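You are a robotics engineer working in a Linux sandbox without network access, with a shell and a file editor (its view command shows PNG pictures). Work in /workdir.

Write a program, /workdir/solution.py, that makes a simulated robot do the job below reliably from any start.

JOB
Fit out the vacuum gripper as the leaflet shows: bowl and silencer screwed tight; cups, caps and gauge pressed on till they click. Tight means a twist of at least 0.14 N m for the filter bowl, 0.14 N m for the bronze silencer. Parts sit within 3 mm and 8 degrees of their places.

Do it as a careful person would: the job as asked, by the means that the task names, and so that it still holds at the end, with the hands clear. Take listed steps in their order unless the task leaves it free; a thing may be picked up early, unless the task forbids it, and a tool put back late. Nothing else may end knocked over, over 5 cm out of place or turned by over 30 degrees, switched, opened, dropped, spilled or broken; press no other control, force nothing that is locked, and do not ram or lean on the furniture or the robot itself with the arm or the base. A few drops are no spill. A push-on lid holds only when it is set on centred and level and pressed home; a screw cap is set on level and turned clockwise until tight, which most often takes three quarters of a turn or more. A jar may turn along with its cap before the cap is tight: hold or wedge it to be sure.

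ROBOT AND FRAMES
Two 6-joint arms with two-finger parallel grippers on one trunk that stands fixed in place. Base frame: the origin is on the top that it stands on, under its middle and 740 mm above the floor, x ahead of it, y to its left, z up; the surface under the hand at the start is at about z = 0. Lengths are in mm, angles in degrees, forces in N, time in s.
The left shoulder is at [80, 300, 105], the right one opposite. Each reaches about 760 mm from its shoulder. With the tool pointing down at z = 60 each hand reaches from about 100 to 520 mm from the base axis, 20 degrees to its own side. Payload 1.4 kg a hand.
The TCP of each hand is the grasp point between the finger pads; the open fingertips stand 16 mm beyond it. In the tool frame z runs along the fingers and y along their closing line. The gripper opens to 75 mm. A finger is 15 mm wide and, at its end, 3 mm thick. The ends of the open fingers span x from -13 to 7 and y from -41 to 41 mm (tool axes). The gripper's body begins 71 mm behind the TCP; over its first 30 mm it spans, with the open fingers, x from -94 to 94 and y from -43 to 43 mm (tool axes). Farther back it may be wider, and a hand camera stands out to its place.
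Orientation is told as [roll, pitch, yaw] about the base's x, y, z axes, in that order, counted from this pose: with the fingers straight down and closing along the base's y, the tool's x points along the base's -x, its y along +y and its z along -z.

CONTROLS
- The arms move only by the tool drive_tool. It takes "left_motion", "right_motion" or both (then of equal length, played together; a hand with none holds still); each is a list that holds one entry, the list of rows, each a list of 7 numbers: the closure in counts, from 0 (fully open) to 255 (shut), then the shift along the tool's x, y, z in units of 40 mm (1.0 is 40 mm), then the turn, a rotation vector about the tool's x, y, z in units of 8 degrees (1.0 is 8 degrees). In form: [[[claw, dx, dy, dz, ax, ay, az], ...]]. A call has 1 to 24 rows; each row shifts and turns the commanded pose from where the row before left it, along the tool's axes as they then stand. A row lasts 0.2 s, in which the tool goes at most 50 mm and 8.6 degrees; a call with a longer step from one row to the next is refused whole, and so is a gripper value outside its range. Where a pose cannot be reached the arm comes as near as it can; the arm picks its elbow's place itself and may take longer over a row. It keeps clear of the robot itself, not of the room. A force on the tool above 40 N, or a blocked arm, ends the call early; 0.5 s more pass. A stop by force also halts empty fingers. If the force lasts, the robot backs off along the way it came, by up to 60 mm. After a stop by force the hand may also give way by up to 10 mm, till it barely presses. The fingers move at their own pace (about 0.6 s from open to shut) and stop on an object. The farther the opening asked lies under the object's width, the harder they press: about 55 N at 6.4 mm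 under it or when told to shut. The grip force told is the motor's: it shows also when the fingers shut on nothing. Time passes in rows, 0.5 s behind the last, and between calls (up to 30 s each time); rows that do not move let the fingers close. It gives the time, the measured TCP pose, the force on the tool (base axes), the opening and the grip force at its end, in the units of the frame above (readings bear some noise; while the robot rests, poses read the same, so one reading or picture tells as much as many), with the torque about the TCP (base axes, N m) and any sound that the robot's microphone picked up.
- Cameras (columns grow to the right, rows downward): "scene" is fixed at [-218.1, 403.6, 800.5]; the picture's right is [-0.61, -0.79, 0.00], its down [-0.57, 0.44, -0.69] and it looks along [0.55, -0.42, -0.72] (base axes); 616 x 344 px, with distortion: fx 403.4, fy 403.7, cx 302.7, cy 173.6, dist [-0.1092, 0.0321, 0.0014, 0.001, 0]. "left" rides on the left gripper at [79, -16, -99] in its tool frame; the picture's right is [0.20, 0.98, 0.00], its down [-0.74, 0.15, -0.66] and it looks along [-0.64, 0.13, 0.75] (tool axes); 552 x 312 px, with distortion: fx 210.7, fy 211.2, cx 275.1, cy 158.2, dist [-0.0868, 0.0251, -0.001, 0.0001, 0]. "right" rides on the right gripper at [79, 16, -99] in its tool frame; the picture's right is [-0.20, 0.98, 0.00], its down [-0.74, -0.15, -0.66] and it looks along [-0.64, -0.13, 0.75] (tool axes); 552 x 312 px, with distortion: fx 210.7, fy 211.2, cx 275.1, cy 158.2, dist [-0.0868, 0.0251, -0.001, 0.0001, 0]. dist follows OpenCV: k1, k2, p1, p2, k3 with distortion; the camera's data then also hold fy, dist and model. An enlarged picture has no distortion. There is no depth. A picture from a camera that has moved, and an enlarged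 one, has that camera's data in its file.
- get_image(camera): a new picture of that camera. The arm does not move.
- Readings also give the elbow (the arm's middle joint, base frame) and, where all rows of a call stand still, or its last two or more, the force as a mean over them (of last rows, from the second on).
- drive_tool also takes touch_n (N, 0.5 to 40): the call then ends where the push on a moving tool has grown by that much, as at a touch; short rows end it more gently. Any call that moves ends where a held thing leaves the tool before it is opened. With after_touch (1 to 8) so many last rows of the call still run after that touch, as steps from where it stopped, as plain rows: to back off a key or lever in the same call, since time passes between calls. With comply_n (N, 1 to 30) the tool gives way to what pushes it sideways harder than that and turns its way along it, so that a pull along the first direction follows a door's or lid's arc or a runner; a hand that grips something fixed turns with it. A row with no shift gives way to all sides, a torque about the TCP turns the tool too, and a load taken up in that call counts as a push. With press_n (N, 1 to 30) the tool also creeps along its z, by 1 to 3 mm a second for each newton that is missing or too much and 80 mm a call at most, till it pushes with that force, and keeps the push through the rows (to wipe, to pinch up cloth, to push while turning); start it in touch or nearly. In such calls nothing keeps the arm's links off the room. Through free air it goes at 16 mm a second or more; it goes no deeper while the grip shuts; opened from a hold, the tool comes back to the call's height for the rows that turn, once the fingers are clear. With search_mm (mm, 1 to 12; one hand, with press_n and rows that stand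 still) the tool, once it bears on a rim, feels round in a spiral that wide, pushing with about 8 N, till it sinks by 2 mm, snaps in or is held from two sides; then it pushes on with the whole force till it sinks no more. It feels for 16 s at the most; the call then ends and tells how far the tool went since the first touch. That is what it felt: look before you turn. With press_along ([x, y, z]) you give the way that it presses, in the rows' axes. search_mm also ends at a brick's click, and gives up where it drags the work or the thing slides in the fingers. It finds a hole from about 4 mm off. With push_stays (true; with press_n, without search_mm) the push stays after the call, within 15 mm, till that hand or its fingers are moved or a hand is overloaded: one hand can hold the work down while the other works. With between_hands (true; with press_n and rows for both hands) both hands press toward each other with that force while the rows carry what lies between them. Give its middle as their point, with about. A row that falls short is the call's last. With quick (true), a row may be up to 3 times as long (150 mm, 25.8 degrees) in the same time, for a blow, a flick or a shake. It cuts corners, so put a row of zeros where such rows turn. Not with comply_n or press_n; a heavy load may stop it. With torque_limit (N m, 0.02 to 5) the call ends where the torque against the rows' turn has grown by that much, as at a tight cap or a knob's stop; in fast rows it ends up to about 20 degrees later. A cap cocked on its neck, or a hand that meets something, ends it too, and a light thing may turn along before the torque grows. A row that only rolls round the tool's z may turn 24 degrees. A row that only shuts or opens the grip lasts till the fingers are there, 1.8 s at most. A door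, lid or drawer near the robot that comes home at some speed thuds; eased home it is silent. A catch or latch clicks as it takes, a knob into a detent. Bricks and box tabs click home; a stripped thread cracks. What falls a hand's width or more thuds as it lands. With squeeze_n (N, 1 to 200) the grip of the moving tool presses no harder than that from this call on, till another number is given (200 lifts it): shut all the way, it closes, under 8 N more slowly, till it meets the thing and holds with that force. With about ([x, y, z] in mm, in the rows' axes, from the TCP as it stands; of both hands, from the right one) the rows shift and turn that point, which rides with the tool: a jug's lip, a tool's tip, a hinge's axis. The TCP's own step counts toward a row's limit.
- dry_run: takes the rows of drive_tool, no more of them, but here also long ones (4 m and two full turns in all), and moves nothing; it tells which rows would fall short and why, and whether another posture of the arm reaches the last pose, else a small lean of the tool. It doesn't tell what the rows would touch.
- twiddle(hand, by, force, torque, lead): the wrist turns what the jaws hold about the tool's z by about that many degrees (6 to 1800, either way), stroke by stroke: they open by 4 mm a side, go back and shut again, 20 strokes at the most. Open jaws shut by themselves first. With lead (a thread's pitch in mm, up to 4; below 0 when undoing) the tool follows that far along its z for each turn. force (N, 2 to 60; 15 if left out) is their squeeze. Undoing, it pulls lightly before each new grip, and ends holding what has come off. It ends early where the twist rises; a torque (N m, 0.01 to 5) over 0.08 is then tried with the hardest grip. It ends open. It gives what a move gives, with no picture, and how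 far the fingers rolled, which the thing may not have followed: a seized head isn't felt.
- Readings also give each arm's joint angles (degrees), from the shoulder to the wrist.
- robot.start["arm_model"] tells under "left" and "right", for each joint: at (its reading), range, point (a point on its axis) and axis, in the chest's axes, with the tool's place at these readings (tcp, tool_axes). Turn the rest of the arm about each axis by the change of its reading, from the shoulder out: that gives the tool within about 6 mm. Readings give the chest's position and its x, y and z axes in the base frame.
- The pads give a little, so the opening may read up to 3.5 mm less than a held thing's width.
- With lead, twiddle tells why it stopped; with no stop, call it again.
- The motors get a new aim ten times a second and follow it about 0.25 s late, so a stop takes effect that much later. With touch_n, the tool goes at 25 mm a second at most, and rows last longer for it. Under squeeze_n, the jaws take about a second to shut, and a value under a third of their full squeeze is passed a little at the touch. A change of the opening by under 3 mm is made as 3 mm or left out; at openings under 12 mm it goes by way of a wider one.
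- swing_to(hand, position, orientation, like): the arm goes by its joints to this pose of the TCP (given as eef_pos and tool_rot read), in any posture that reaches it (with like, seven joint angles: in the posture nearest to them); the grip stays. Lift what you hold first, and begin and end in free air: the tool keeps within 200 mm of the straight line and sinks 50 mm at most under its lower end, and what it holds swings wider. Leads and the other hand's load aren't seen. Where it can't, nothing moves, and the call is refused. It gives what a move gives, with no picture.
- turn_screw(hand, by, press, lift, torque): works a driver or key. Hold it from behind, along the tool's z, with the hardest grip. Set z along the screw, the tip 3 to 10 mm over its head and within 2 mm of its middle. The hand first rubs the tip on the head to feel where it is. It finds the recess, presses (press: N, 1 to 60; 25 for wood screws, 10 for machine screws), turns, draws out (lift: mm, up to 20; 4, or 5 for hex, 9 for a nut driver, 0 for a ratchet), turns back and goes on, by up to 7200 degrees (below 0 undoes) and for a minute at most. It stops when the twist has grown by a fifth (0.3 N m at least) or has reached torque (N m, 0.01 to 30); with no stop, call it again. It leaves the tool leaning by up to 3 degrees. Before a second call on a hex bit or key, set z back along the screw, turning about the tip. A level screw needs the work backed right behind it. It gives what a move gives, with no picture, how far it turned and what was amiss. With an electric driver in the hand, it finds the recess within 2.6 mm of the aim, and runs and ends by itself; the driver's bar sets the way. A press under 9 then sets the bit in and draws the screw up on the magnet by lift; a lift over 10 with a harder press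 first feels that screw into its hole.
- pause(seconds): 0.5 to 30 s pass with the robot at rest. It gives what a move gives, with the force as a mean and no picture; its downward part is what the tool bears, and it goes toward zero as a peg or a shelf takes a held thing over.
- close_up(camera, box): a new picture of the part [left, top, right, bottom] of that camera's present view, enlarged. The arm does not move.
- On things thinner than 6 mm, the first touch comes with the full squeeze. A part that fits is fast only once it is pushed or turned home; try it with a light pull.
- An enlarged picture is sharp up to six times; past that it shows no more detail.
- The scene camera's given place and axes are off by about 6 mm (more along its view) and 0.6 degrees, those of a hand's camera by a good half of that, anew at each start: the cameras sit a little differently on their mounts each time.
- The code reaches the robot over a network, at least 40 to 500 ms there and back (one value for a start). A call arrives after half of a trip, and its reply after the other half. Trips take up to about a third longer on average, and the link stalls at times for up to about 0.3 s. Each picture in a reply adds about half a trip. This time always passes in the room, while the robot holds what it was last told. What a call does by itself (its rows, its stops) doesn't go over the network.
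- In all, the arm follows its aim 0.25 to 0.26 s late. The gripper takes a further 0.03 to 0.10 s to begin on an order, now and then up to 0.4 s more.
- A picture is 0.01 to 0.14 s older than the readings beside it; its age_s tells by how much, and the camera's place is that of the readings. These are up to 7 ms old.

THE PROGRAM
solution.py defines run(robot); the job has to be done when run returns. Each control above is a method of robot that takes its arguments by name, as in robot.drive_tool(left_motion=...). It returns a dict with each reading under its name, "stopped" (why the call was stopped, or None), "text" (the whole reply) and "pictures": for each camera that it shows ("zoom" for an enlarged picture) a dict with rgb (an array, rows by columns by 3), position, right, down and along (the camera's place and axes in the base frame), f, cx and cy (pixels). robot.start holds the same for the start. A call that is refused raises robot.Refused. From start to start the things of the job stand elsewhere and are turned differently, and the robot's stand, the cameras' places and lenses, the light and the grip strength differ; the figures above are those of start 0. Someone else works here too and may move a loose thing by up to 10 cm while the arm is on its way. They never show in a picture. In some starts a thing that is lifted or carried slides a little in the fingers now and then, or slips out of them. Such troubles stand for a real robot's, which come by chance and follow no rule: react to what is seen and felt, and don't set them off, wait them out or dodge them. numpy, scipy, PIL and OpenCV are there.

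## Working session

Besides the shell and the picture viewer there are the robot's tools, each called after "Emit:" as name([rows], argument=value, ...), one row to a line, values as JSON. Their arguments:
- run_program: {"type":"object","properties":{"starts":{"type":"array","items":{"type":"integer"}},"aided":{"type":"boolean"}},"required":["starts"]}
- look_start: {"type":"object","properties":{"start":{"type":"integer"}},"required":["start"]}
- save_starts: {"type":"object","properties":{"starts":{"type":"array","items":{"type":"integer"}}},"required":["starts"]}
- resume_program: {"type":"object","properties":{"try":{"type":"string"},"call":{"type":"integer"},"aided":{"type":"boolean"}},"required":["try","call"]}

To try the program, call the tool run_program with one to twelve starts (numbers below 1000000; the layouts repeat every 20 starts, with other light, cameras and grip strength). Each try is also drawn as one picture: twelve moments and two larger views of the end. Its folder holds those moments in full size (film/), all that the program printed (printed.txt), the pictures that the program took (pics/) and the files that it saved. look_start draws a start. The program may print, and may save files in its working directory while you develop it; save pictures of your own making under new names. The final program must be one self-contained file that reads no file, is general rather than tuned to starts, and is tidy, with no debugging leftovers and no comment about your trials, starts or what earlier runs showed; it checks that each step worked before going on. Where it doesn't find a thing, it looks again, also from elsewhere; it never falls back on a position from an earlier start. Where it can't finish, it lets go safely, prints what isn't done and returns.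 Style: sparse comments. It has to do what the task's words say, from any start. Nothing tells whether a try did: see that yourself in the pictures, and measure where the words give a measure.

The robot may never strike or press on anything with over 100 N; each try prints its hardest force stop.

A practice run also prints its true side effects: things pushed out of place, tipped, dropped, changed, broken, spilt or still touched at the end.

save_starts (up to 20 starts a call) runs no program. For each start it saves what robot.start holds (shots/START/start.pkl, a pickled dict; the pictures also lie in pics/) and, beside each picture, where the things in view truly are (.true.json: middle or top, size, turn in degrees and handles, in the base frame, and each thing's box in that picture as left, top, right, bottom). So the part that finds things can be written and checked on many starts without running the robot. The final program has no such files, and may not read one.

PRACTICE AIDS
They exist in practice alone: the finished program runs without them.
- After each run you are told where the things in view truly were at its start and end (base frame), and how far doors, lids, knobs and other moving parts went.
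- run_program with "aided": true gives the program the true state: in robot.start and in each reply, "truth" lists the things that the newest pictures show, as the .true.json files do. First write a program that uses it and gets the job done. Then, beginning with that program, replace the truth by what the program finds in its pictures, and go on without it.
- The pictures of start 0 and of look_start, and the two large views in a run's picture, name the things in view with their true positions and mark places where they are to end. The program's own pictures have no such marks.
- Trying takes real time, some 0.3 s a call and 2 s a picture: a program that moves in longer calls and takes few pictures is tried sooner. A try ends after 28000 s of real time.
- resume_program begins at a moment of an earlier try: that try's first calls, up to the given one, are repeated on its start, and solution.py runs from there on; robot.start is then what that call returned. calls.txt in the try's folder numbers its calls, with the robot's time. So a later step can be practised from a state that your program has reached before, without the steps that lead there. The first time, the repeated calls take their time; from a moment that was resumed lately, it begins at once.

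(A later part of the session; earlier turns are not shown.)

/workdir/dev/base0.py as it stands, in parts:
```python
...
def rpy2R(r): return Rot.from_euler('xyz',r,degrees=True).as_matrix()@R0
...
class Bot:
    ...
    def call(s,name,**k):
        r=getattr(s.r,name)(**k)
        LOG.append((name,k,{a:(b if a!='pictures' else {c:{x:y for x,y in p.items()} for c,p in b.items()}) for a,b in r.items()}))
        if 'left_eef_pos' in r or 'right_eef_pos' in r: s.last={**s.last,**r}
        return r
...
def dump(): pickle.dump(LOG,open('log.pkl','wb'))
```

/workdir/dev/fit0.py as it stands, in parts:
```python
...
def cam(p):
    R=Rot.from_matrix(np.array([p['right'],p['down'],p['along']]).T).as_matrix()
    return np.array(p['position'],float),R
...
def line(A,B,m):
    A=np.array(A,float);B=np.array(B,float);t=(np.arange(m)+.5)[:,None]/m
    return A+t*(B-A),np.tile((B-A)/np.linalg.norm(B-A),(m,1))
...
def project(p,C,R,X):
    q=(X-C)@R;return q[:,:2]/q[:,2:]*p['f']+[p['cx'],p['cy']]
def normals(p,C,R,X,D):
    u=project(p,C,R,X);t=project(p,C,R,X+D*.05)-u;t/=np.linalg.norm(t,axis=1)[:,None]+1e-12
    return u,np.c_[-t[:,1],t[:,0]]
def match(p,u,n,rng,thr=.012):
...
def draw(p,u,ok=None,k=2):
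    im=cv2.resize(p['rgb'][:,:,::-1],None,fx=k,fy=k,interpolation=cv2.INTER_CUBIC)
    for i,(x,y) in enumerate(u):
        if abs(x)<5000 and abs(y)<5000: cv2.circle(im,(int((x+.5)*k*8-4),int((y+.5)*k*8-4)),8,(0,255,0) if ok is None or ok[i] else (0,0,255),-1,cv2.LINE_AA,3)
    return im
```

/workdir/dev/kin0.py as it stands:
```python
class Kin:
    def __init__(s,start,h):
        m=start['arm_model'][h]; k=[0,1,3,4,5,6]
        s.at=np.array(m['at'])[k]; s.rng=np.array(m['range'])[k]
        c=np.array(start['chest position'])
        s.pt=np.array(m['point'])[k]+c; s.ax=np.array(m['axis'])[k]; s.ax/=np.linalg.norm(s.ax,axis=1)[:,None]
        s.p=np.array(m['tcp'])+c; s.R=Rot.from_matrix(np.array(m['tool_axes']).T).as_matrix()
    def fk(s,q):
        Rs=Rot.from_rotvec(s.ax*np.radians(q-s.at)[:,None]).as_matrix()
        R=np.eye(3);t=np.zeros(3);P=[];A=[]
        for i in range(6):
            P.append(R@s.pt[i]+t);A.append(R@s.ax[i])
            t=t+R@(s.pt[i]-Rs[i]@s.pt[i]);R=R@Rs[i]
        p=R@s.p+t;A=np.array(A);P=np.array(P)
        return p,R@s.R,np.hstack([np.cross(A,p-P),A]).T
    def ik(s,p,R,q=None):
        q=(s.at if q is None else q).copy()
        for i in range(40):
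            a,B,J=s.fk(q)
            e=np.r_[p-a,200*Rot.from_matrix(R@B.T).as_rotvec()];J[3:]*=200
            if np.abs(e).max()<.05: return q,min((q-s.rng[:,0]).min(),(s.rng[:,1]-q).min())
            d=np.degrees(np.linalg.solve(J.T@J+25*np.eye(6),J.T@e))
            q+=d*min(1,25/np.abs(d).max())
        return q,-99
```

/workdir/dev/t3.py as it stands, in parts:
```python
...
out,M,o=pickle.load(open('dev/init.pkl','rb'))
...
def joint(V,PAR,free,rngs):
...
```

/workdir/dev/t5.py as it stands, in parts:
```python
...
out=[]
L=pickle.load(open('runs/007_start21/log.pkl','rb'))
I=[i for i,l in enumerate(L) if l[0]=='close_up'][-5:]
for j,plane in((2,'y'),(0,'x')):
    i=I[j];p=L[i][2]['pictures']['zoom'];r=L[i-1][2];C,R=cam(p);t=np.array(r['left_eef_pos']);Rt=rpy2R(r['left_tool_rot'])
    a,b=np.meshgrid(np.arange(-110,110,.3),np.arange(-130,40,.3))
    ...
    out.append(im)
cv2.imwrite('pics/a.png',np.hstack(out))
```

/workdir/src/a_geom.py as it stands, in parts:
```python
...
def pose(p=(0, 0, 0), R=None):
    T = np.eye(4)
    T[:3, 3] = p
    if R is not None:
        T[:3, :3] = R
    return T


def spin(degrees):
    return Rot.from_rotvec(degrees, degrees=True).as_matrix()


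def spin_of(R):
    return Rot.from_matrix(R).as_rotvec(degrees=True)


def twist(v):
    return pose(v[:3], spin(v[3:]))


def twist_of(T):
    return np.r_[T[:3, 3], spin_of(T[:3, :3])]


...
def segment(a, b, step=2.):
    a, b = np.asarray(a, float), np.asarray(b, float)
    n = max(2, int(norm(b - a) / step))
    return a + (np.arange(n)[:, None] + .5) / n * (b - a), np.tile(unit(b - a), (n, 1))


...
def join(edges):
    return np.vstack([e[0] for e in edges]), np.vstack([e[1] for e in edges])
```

```bash
cd /workdir; cat > dev/t7.py <<'E'
__name__='x'
exec(open('dev/t3.py').read())
_,PAR=pickle.load(open('dev/man2.pkl','rb'));out=pickle.load(open('dev/views.pkl','rb'))
V=[[o[2],o[3],o[4]] for o in out[44:]]
PAR['bc']=1
V,PAR=joint(V,PAR,[k for k in PAR if k not in('Lh','a1','a2','sx','sy','cx','cy','ey')],[2,2,1.5,1.5])
print({k:round(float(v),2) for k,v in PAR.items()})
pickle.dump((V,PAR),open('dev/man3.pkl','wb'))
V=[[o[2],o[3],o[4]] for o in out[:44]]
V,PAR=joint(V,PAR,[k for k in PAR if k not in('Lh','a1','a2','sx','sy','cx','cy','ey')],[2,1.5,1.5])
print({k:round(float(v),2) for k,v in PAR.items()})
pickle.dump((V,PAR),open('dev/man4.pkl','wb'))
E
time python3 dev/t7.py
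```

```text
2 39422 0.209
2 36369 0.196
1.5 37652 0.184
1.5 36055 0.182
{'W': 55.86, 'Lh': 150.0, 'T': 30.61, 'sx': 29.78, 'sy': 56.18, 'sr': 5.04, 'sh': 41.93, 'sc': 1.56, 'hr': 9.52, 'hh': 4.26, 'nr': 3.95, 'nh': 15.28, 'nc': 1.22, 'nhr': 9.04, 'nhh': 2.76, 'ey': 119.29, 'br': 15.25, 'bh': 10.41, 'bc': 0.04, 'pr': 4.96, 'ph': 24.59, 'pc': 1.49, 'orr': 11.51, 'oh': 10.2, 'oc': 0.92, 'oi': 6.22, 'ur': 7.86, 'uh': 7.51, 'vr': 7.54, 'vh': 10.71, 'vi': 4.23, 'cx': 45.08, 'cy': 86.88, 'cr': 4.0, 'ci': 1.65, 'a1': 0.0, 'a2': 0.0, 'x2_2': -0.15, 'y2_2': -2.84, 'x2_-2': -0.16, 'y2_-2': -2.42, 'x-2_2': 0.38, 'y-2_2': -2.88, 'x-2_-2': 0.41, 'y-2_-2': -2.43, 'x2_0': -0.12, 'y2_0': -2.62, 'x-2_0': 0.44, 'y-2_0': -2.65, 'x3_3': 0.15, 'y3_3': 0.06, 'x3_-3': 0.16, 'y3_-3': -1.11, 'x-3_3': -0.18, 'y-3_3': -2.63, 'x-3_-3': 0.71, 'y-3_-3': -1.22, 'x0_4': 0.08, 'y0_4': -1.8, 'x2_-4': -1.11, 'y2_-4': -0.33, 'x-2_-4': -0.63, 'y-2_-4': -0.4}
2 38472 0.257
1.5 38067 0.236
1.5 37344 0.233
{'W': 55.9, 'Lh': 150.0, 'T': 30.49, 'sx': 29.78, 'sy': 56.18, 'sr': 5.0, 'sh': 41.86, 'sc': 1.57, 'hr': 9.46, 'hh': 4.22, 'nr': 3.86, 'nh': 15.16, 'nc': 1.22, 'nhr': 8.94, 'nhh': 2.53, 'ey': 119.29, 'br': 15.28, 'bh': 10.39, 'bc': 0.05, 'pr': 4.9, 'ph': 24.49, 'pc': 1.45, 'orr': 11.34, 'oh': 10.13, 'oc': 0.82, 'oi': 5.98, 'ur': 7.61, 'uh': 8.61, 'vr': 7.37, 'vh': 10.79, 'vi': 4.13, 'cx': 45.08, 'cy': 86.88, 'cr': 3.88, 'ci': 1.58, 'a1': 0.0, 'a2': 0.0, 'x2_2': -0.09, 'y2_2': -2.85, 'x2_-2': -0.14, 'y2_-2': -2.4, 'x-2_2': 0.43, 'y-2_2': -2.9, 'x-2_-2': 0.44, 'y-2_-2': -2.39, 'x2_0': -0.13, 'y2_0': -2.66, 'x-2_0': 0.44, 'y-2_0': -2.68, 'x3_3': 0.11, 'y3_3': -0.0, 'x3_-3': 0.11, 'y3_-3': -1.09, 'x-3_3': -0.22, 'y-3_3': -2.52, 'x-3_-3': 0.75, 'y-3_-3': -1.12, 'x0_4': 0.1, 'y0_4': -1.82, 'x2_-4': -1.12, 'y2_-4':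 -0.23, 'x-2_-4': -0.56, 'y-2_-4': -0.26}
real	4m25.127s
user	4m25.810s
sys	0m5.920s
```

```bash
cd /workdir; python3 - <<'E'
import json,collections
d=collections.defaultdict(set)
for s in range(20):
    for c in ['scene','left','right']:
        for t in json.load(open(f'/workdir/shots/{s}/pics/000_{c}.true.json'))['things']: d[t['name']].add((tuple(t['size']),tuple(t['foot_top_z'])))
print(dict(d))
E
cat > dev/t8.py <<'E'
exec(open('dev/fit0.py').read());exec(open('dev/base0.py').read());exec(open('dev/kin0.py').read());exec(open('src/a_geom.py').read())
np.set_printoptions(suppress=True,linewidth=200)
out=pickle.load(open('dev/views.pkl','rb'))
for fn,sl,run in (('man4',slice(0,44),'007_start1'),('man3',slice(44,88),'007_start21')):
  V,_=pickle.load(open(f'dev/{fn}.pkl','rb'));st=pickle.load(open('shots/1/start.pkl','rb'))
  L=pickle.load(open(f'runs/{run}/log.pkl','rb'));I=[i for i,l in enumerate(L) if l[0]=='close_up'][:44]
  data=[]
  for o,(p,C,R),i in zip(out[sl],V,I):
    h=o[1];r=o[6];K=Kin(st,h);q=np.array(r[h+'_joint angles'])[[0,1,3,4,5,6]]
    prev=[l[2] for l in L[:i-1] if l[0]=='drive_tool'][-1];dq=q-np.array(prev[h+'_joint angles'])[[0,1,3,4,5,6]]
    pp,RR,J=K.fk(q);Tr=pose(r[h+'_eef_pos'],rpy2R(r[h+'_tool_rot']));Cr=pose(*cam(p))
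    # gravity levers: unit weight at hand, at forearm
    hand=Tr[:3,3]+Tr[:3,:3]@[-44,0,-130]
    lev=-(J[:3]+np.cross(J[3:].T,hand-Tr[:3,3]).T)[2]/300
    data.append((h,q,J,Tr,Cr,pose(C,R),dq,lev,np.array(r[h+'_wrist_force'])))
  def fit(use):
    def res(x,pr=False):
        r=[]
        for h,q,J,Tr,Cr,Cm,dq,lev,F in data:
            y=x[5:35] if h=='left' else x[35:65]
            d=y[:6]*use[0]+y[12:18]*lev*use[1]+y[18:24]*np.sign(dq)*use[2]
            e=J@np.radians(d);Tt=pose(Tr[:3,3]+e[:3]+y[24:27]*use[3],spin(np.degrees(e[3:])+y[27:30]*use[3])@Tr[:3,:3])
            Ct=Tt@inv(Tr)@Cr@twist(y[6:12])
            Cw=pose(x[:3],spin([0,0,x[3]]))@pose(Cm[:3,3]*(1+x[4]/100),Cm[:3,:3])
            r.append(np.r_[Cw[:3,3]-Ct[:3,3],spin_of(Cw[:3,:3]@Ct[:3,:3].T)])
        if pr: return np.array(r)
        pri=np.r_[[2]*6,[3]*3,[.4]*3,[2]*6,[1]*6,[8]*3,[3]*3]
        return np.r_[(np.array(r)/[.5,.5,.5,.1,.1,.1]).ravel(),x[5:35]/pri,x[35:65]/pri]
    s=least_squares(res,np.r_[333,47,49,.8,np.zeros(61)])
    print(run,use,'rms',res(s.x,True).std(0).round(2),'man',s.x[:5].round(1))
    for y in (s.x[5:35],s.x[35:]): print('   off',y[:6].round(1),'cam',y[6:12].round(1),'grav',y[12:18].round(1),'lash',y[18:24].round(2),'base',y[24:].round(1))
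  for use in [(1,0,0,0),(1,1,1,0),(1,1,1,1)]: fit(use)
E
time python3 dev/t8.py
```

```text
{'spacer sleeve': {((19.0, 19.0, 25.0), (0.0, 25.0))}, 'filter element': {((24.0, 24.0, 26.0), (0.0, 26.0))}, 'ejector cartridge': {((17.0, 17.0, 43.0), (0.0, 43.0))}, 'suction cup': {((35.0, 35.0, 36.0), (0.0, 36.0))}, 'blanking cap': {((16.0, 16.0, 18.0), (0.0, 18.0))}, 'filter bowl': {((41.0, 41.0, 44.0), (0.0, 44.0))}, 'bronze silencer': {((32.0, 32.0, 45.0), (0.0, 32.0))}, 'vacuum gauge': {((40.0, 40.0, 34.0), (21.0, 55.0))}, 'parts stand': {((100.0, 44.0, 34.0), (0.0, 34.0))}, 'gripper leaflet': {((420.0, 193.0, 265.0), (0.0, 265.0))}}
007_start1 (1, 0, 0, 0) rms [0.47 0.52 0.57 0.12 0.08 0.13] man [337.9  60.3  42.1   1.1  -1. ]
   off [-1.1  0.5  0.7  0.3  1.  -2.8] cam [ 1.5 -2.4  3.7 -0.1  0.   0. ] grav [ 0.  0. -0.  0. -0. -0.] lash [ 0. -0.  0. -0.  0. -0.] base [-0.  0. -0. -0.  0.  0.]
   off [ 0.7  0.2  0.9 -2.6 -0.7  0.9] cam [ 1.8 -0.9 -0.2 -0.1 -0.  -0.2] grav [0. 0. 0. 0. 0. 0.] lash [0. 0. 0. 0. 0. 0.] base [0. 0. 0. 0. 0. 0.]
007_start1 (1, 1, 1, 0) rms [0.29 0.26 0.48 0.09 0.06 0.06] man [336.5  60.   46.    1.1  -1.4]
   off [-1.  -0.1 -0.4  0.9  1.  -2.7] cam [ 1.1 -1.9  4.  -0.   0.   0. ] grav [-0.   0.4  0.6  0.9 -0.7  0. ] lash [-0.1  -0.   -0.03 -0.01  0.   -0.02] base [ 0. -0.  0. -0. -0. -0.]
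   off [ 0.8 -0.5 -1.2 -1.5 -0.7  1. ] cam [ 2.2 -2.3  1.5 -0.2 -0.1 -0.2] grav [ 0.   0.6  1.   1.7  0.1 -0. ] lash [-0.15  0.02  0.08  0.04 -0.04 -0.04] base [0. 0. 0. 0. 0. 0.]
007_start1 (1, 1, 1, 1) rms [0.24 0.24 0.51 0.06 0.06 0.03] man [336.1  57.4  45.2   0.5  -1.6]
   off [-0.6  0.3 -0.4  1.1  0.4 -2.6] cam [ 1.1 -1.9  4.3 -0.1 -0.  -0. ] grav [ 0.   0.2  0.5  0.8  0.4 -0. ] lash [-0.11 -0.   -0.02 -0.03 -0.03 -0.03] base [ 2.8  0.7 -0.4  0.4 -0.6 -0.1]
   off [ 0.2 -0.2 -1.2 -1.6 -1.2  1.1] cam [ 2.2 -2.3  1.8 -0.2 -0.  -0.1] grav [ 0.   0.4  1.2  1.3  1.3 -0. ] lash [-0.15  0.03  0.07  0.05 -0.05 -0.03] base [-2.8 -0.7  0.4 -0.3 -0.5  0.1]
007_start21 (1, 0, 0, 0) rms [0.47 0.49 0.56 0.13 0.09 0.13] man [338.2  60.2  41.7   1.1  -1.1]
   off [-1.   0.5  0.7  0.2  0.9 -2.4] cam [-0.5  3.1 -0.4 -0.1  0.1  0.2] grav [ 0.  0. -0.  0. -0.  0.] lash [ 0. -0.  0.  0. -0. -0.] base [0. 0. 0. 0. 0. 0.]
   off [ 0.8  0.2  1.3 -2.9 -0.7  1. ] cam [ 1.6  2.5  4.8  0.1  0.  -0.1] grav [0. 0. 0. 0. 0. 0.] lash [0. 0. 0. 0. 0. 0.] base [0. 0. 0. 0. 0. 0.]
007_start21 (1, 1, 1, 0) rms [0.26 0.3  0.5  0.1  0.07 0.07] man [337.   59.8  45.8   1.   -1.4]
   off [-0.9  0.1 -0.9  0.9  0.9 -2.3] cam [-0.9  3.7 -0.3 -0.   0.1  0.2] grav [-0.   0.4  1.1  0.2 -0.8  0. ] lash [-0.11 -0.01 -0.02 -0.01 -0.01 -0.04] base [-0.  0. -0.  0. -0.  0.]
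   off [ 0.9 -0.7 -1.  -1.8 -0.7  1.1] cam [ 1.9  1.3  6.2  0.1  0.  -0.1] grav [-0.   0.7  1.3  0.6 -0.4 -0. ] lash [-0.13  0.03  0.1   0.05 -0.04 -0.05] base [0. 0. 0. 0. 0. 0.]
007_start21 (1, 1, 1, 1) rms [0.22 0.29 0.52 0.06 0.05 0.04] man [336.1  57.8  48.    0.6  -1.8]
   off [-0.6  0.4 -0.8  1.5  0.3 -2.3] cam [-0.8  3.6  0.4 -0.1  0.1  0.1] grav [-0.   0.2  0.7  0.4  0.5 -0. ] lash [-0.12 -0.02 -0.03 -0.04 -0.04 -0.05] base [ 2.2 -0.1  0.9  0.4 -0.7 -0.1]
   off [ 0.3 -0.6 -1.4 -1.3 -1.3  1.1] cam [ 1.8  1.9  6.3  0.1  0.1 -0. ] grav [ 0.   0.5  1.3  0.4  0.6 -0. ] lash [-0.13  0.03  0.07  0.05 -0.05 -0.04] base [-2.2  0.1 -0.9 -0.5 -0.5  0.1]
real	0m43.103s
user	0m44.268s
sys	0m1.241s
```

```bash
cd /workdir; cat > dev/t9.py <<'E'
exec(open('dev/fit0.py').read());exec(open('dev/base0.py').read());exec(open('src/a_geom.py').read())
L=pickle.load(open('runs/007_start21/log.pkl','rb'));I=[i for i,l in enumerate(L) if l[0]=='close_up']
ims=[]
for i,mount in ((I[-6-4],[1.8,1.6,6.2]),(I[-1],[1.8,1.6,6.2])):
    p=L[i][2]['pictures']['zoom'];r=L[i-1][2];Tr=pose(r['right_eef_pos'],rpy2R(r['right_tool_rot']));Cm=inv(Tr)@pose(*cam(p))@pose(mount);C,R=Cm[:3,3],Cm[:3,:3]
    print(C)
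    if i!=I[-1]: continue
    src=(255*(p['rgb'][:,:,::-1]/255.)**.6).astype(np.uint8)
    for plane in 'xy':
        a,b=np.meshgrid(np.arange(-90,90,.25) if plane=='x' else np.arange(-70,20,.25),np.arange(-60,25,.25))
        P=np.stack([a*0+7,a,b],-1) if plane=='x' else np.stack([a,a*0-37.5,b],-1)
        u=project(p,C,R,P.reshape(-1,3)).reshape(*a.shape,2).astype(np.float32)
        im=cv2.remap(src,u[...,0],u[...,1],cv2.INTER_CUBIC)
        for g in range(-90,91,10):
            x=int((g-a[0,0])/.25);cv2.line(im,(x,0),(x,600),(0,160,160),1);cv2.putText(im,str(g),(x+2,12),0,.35,(0,255,255))
        for g in range(-60,41,10):
            y=int((g+60)/.25);cv2.line(im,(0,y),(800,y),(0,160,160),1);cv2.putText(im,str(g),(2,y-2),0,.35,(0,255,255))
        ims.append(im)
cv2.imwrite('pics/a.png',cv2.resize(np.hstack(ims),None,fx=1.5,fy=1.5))
E
python3 dev/t9.py
```

```text
[ 72.44556773  17.33163646 -95.96925326]
[ 73.06482703  16.36494416 -95.85687026]
```

View /workdir/pics/a.png

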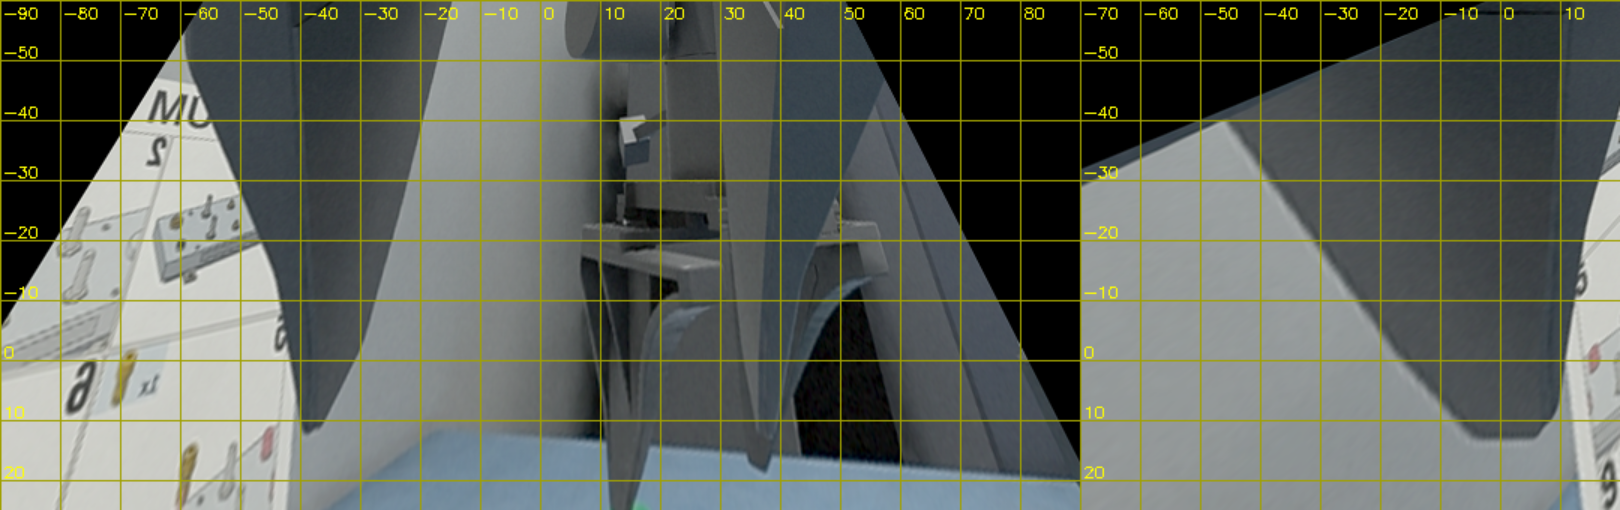

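```bash
cd /workdir; cat > dev/t10.py <<'E'
exec(open('dev/fit0.py').read());exec(open('dev/base0.py').read());exec(open('src/a_geom.py').read())
np.set_printoptions(suppress=True,linewidth=200)
L=pickle.load(open('runs/007_start21/log.pkl','rb'));I=[i for i,l in enumerate(L) if l[0]=='close_up'][:44]
d=[twist_of(inv(pose(L[i-1][2]['left_eef_pos'],rpy2R(L[i-1][2]['left_tool_rot'])))@pose(*cam(L[i][2]['pictures']['zoom']))) for i in I[:22]]
print(np.mean(d,0).round(2),np.std(d,0).round(2))
V=[];NOM={}
for h in('left','right'):
    d=[]
    for s in range(20):
        st=pickle.load(open(f'shots/{s}/start.pkl','rb'));p=dict(st['pictures'][h])
        T=inv(pose(st[h+'_eef_pos'],rpy2R(st[h+'_tool_rot'])))@pose(*cam(p));d.append(twist_of(T))
        K=np.array([[p['f'],0,p['cx']],[0,p['fy'],p['cy']],[0,0,1]]);K2=np.array([[420,0,276],[0,420,156],[0,0,1.]])
        m=cv2.initUndistortRectifyMap(K,p['dist'],None,K2,(552,312),cv2.CV_32FC1)
        V.append([dict(rgb=cv2.remap(p['rgb'],*m,cv2.INTER_CUBIC),f=420,cx=276,cy=156),T,st[h+'_width']])
    print(h,np.mean(d,0).round(2),np.std(d,0).round(2))
def fing(P,w):
    E=[]
    for s in(-1,1):
        y=lambda t:s*(w/2+t)
        E+=[segment([P[0],y(0),16],[P[1],y(P[8]),-24],2.),segment([P[2],y(.6),16],[P[2],y(2.6),16],.4),segment([7,y(P[3]),12],[7,y(P[4]),-8],1.),segment([7,y(P[5]),-14],[7,y(P[6]),-34],1.)]
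        E[-4]=(np.linspace([P[0],y(0),15],[P[1],y(P[8]),-24],24),np.tile(E[-4][1][0],(24,1)))
        E[-2]=(np.linspace([7,y(P[3]),12],[7,y(P[4]),-8],16),np.tile(E[-2][1][0],(16,1)))
        E[-1]=(np.linspace([7,y(P[5]),-14],[7,y(P[6]),-34],16),np.tile(E[-1][1][0],(16,1)))
        E[-3]=(np.linspace([P[2],y(.3),16],[P[2],y(2),16],5),np.tile(E[-3][1][0],(5,1)))
    return join(E)
P=np.array([-6,-36,4,3,6,7.5,14,0,0.]);M=np.zeros((40,6))
for i,(p,T,w) in enumerate(V):
    Xm,D=fing(P,w);g=cv2.GaussianBlur(np.log(p['rgb'].astype(np.float32).sum(2)+30),(0,0),1);best=(-9,)
    for dz in np.arange(-9,9.1,3):
        Tc=T@pose([0,0,dz]);u,n=normals(p,Tc[:3,3],Tc[:3,:3],Xm,D)
        sg=np.sign(((u-np.repeat([u[:61].mean(0),u[61:].mean(0)],61,0))*n).sum(1))[:,None];n=n*sg
        sh=np.stack(np.meshgrid(np.arange(-34,35),np.arange(-34,35)),-1).reshape(-1,1,2)
        f=lambda k:cv2.remap(g,*np.moveaxis((u+sh+k*n).astype(np.float32),-1,0),cv2.INTER_LINEAR)
        sc=np.clip(f(2)-f(-2),-.1,.4).mean(1);j=sc.argmax()
        if sc[j]>best[0]: best=(sc[j],[-sh[j,0,0]*135/420,-sh[j,0,1]*135/420,dz,0,0,0])
    M[i]=best[1]
for rng in (6,4,3,3,2,2):
    obs=[]
    for (p,T,w),m in zip(V,M):
        Xm,D=fing(P,w);Tc=T@twist(m);u,n=normals(p,Tc[:3,3],Tc[:3,:3],Xm,D);d,ok,g=match(p,u,n,rng);obs.append((u+n*d[:,None],n*ok[:,None]))
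    def res(x):
        r=[]
        for (p,T,w),m,(t,n) in zip(V,x[9:].reshape(-1,6),obs):
            Tc=T@twist(m);r.append(((project(p,Tc[:3,3],Tc[:3,:3],fing(x[:9],w)[0])-t)*n).sum(1))
        return np.r_[np.concatenate(r),(x[9:].reshape(-1,6)/[3,3,4,.2,.2,.2]).ravel()*.5,(x[:9]-P)*.1,x[8]*5]
    from scipy.sparse import lil_matrix
    N=122;S=lil_matrix((N*40+240+10,249));S[:,:9]=1
    for i in range(40): S[i*N:(i+1)*N,9+6*i:15+6*i]=1;S[N*40+6*i:N*40+6*i+6,9+6*i:15+6*i]=1
    s=least_squares(res,np.r_[P,M.ravel()],jac_sparsity=S,loss='soft_l1',f_scale=.5,max_nfev=8);P=s.x[:9];M=s.x[9:].reshape(-1,6)
    print(rng,np.median(abs(s.fun)).round(2),P.round(2),M[:20].mean(0).round(1),M[20:].mean(0).round(1),M.std(0).round(1))
print(M[1].round(1),M[21].round(1))
ims=[]
for i in (0,1,25,26):
    p,T,w=V[i];Tc=T@twist(M[i]);ims.append(draw(p,project(p,Tc[:3,3],Tc[:3,:3],fing(P,w)[0]),k=2)[100:,200:900])
cv2.imwrite('pics/a.png',np.vstack([np.hstack(ims[:2]),np.hstack(ims[2:])]))
E
time python3 dev/t10.py
```

```text
[ 79.33 -16.38 -99.38 -34.34 -27.98  74.72] [0.34 0.36 0.23 0.06 0.05 0.09]
left [ 78.94 -16.46 -99.25 -34.37 -27.98  74.67] [0.43 0.41 0.18 0.06 0.07 0.06]
right [ 79.07  16.29 -99.91 -29.53 -36.25  96.79] [0.51 0.45 0.28 0.07 0.06 0.05]
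6 0.35 [ -5.77 -36.36   4.61   2.23   5.8    7.01  15.09   0.     0.56] [-0.4  0.8  2.2  0.   0.   0. ] [ 0.6  0.8 -1.8  0.1 -0.   0. ] [2.1 2.1 3.9 0.1 0.1 0.2]
4 0.22 [ -5.48 -40.21   6.65   3.41   7.02   8.79  17.13   0.     1.62] [-0.7 -1.   2.2 -0.   0.2  0.1] [ 0.7 -0.8 -2.   0.1 -0.1 -0. ] [2.1 1.9 3.9 0.2 0.2 0.2]
3 0.21 [ -5.52 -41.11   6.93   3.57   7.17   9.    17.39   0.     1.97] [-0.4 -1.1  1.9 -0.   0.1  0.1] [ 0.4 -1.  -2.2  0.1  0.  -0.1] [2.  1.9 3.9 0.2 0.2 0.3]
3 0.22 [ -5.28 -40.93   6.81   3.57   7.15   8.93  17.32   0.     2.  ] [-0.4 -1.   1.7 -0.   0.1  0.1] [ 0.4 -0.8 -2.5  0.1  0.  -0.1] [2.  1.9 3.9 0.2 0.2 0.3]
2 0.22 [ -5.27 -40.82   6.73   3.53   7.12   8.88  17.26   0.     1.96] [-0.5 -0.9  1.7 -0.   0.1  0.1] [ 0.4 -0.8 -2.5  0.   0.  -0.1] [2.  1.9 3.9 0.2 0.2 0.3]
2 0.22 [ -5.29 -40.74   6.7    3.51   7.1    8.83  17.23   0.     1.93] [-0.5 -0.9  1.7 -0.   0.1  0.1] [ 0.5 -0.7 -2.5  0.   0.  -0.1] [2.  1.9 3.9 0.2 0.2 0.3]
[ 1.4 -3.3  4.7 -0.1  0.   0.2] [ 1.9 -2.7  0.9 -0.3 -0.1 -0. ]
real	1m3.962s
user	0m58.136s
sys	0m2.629s
```

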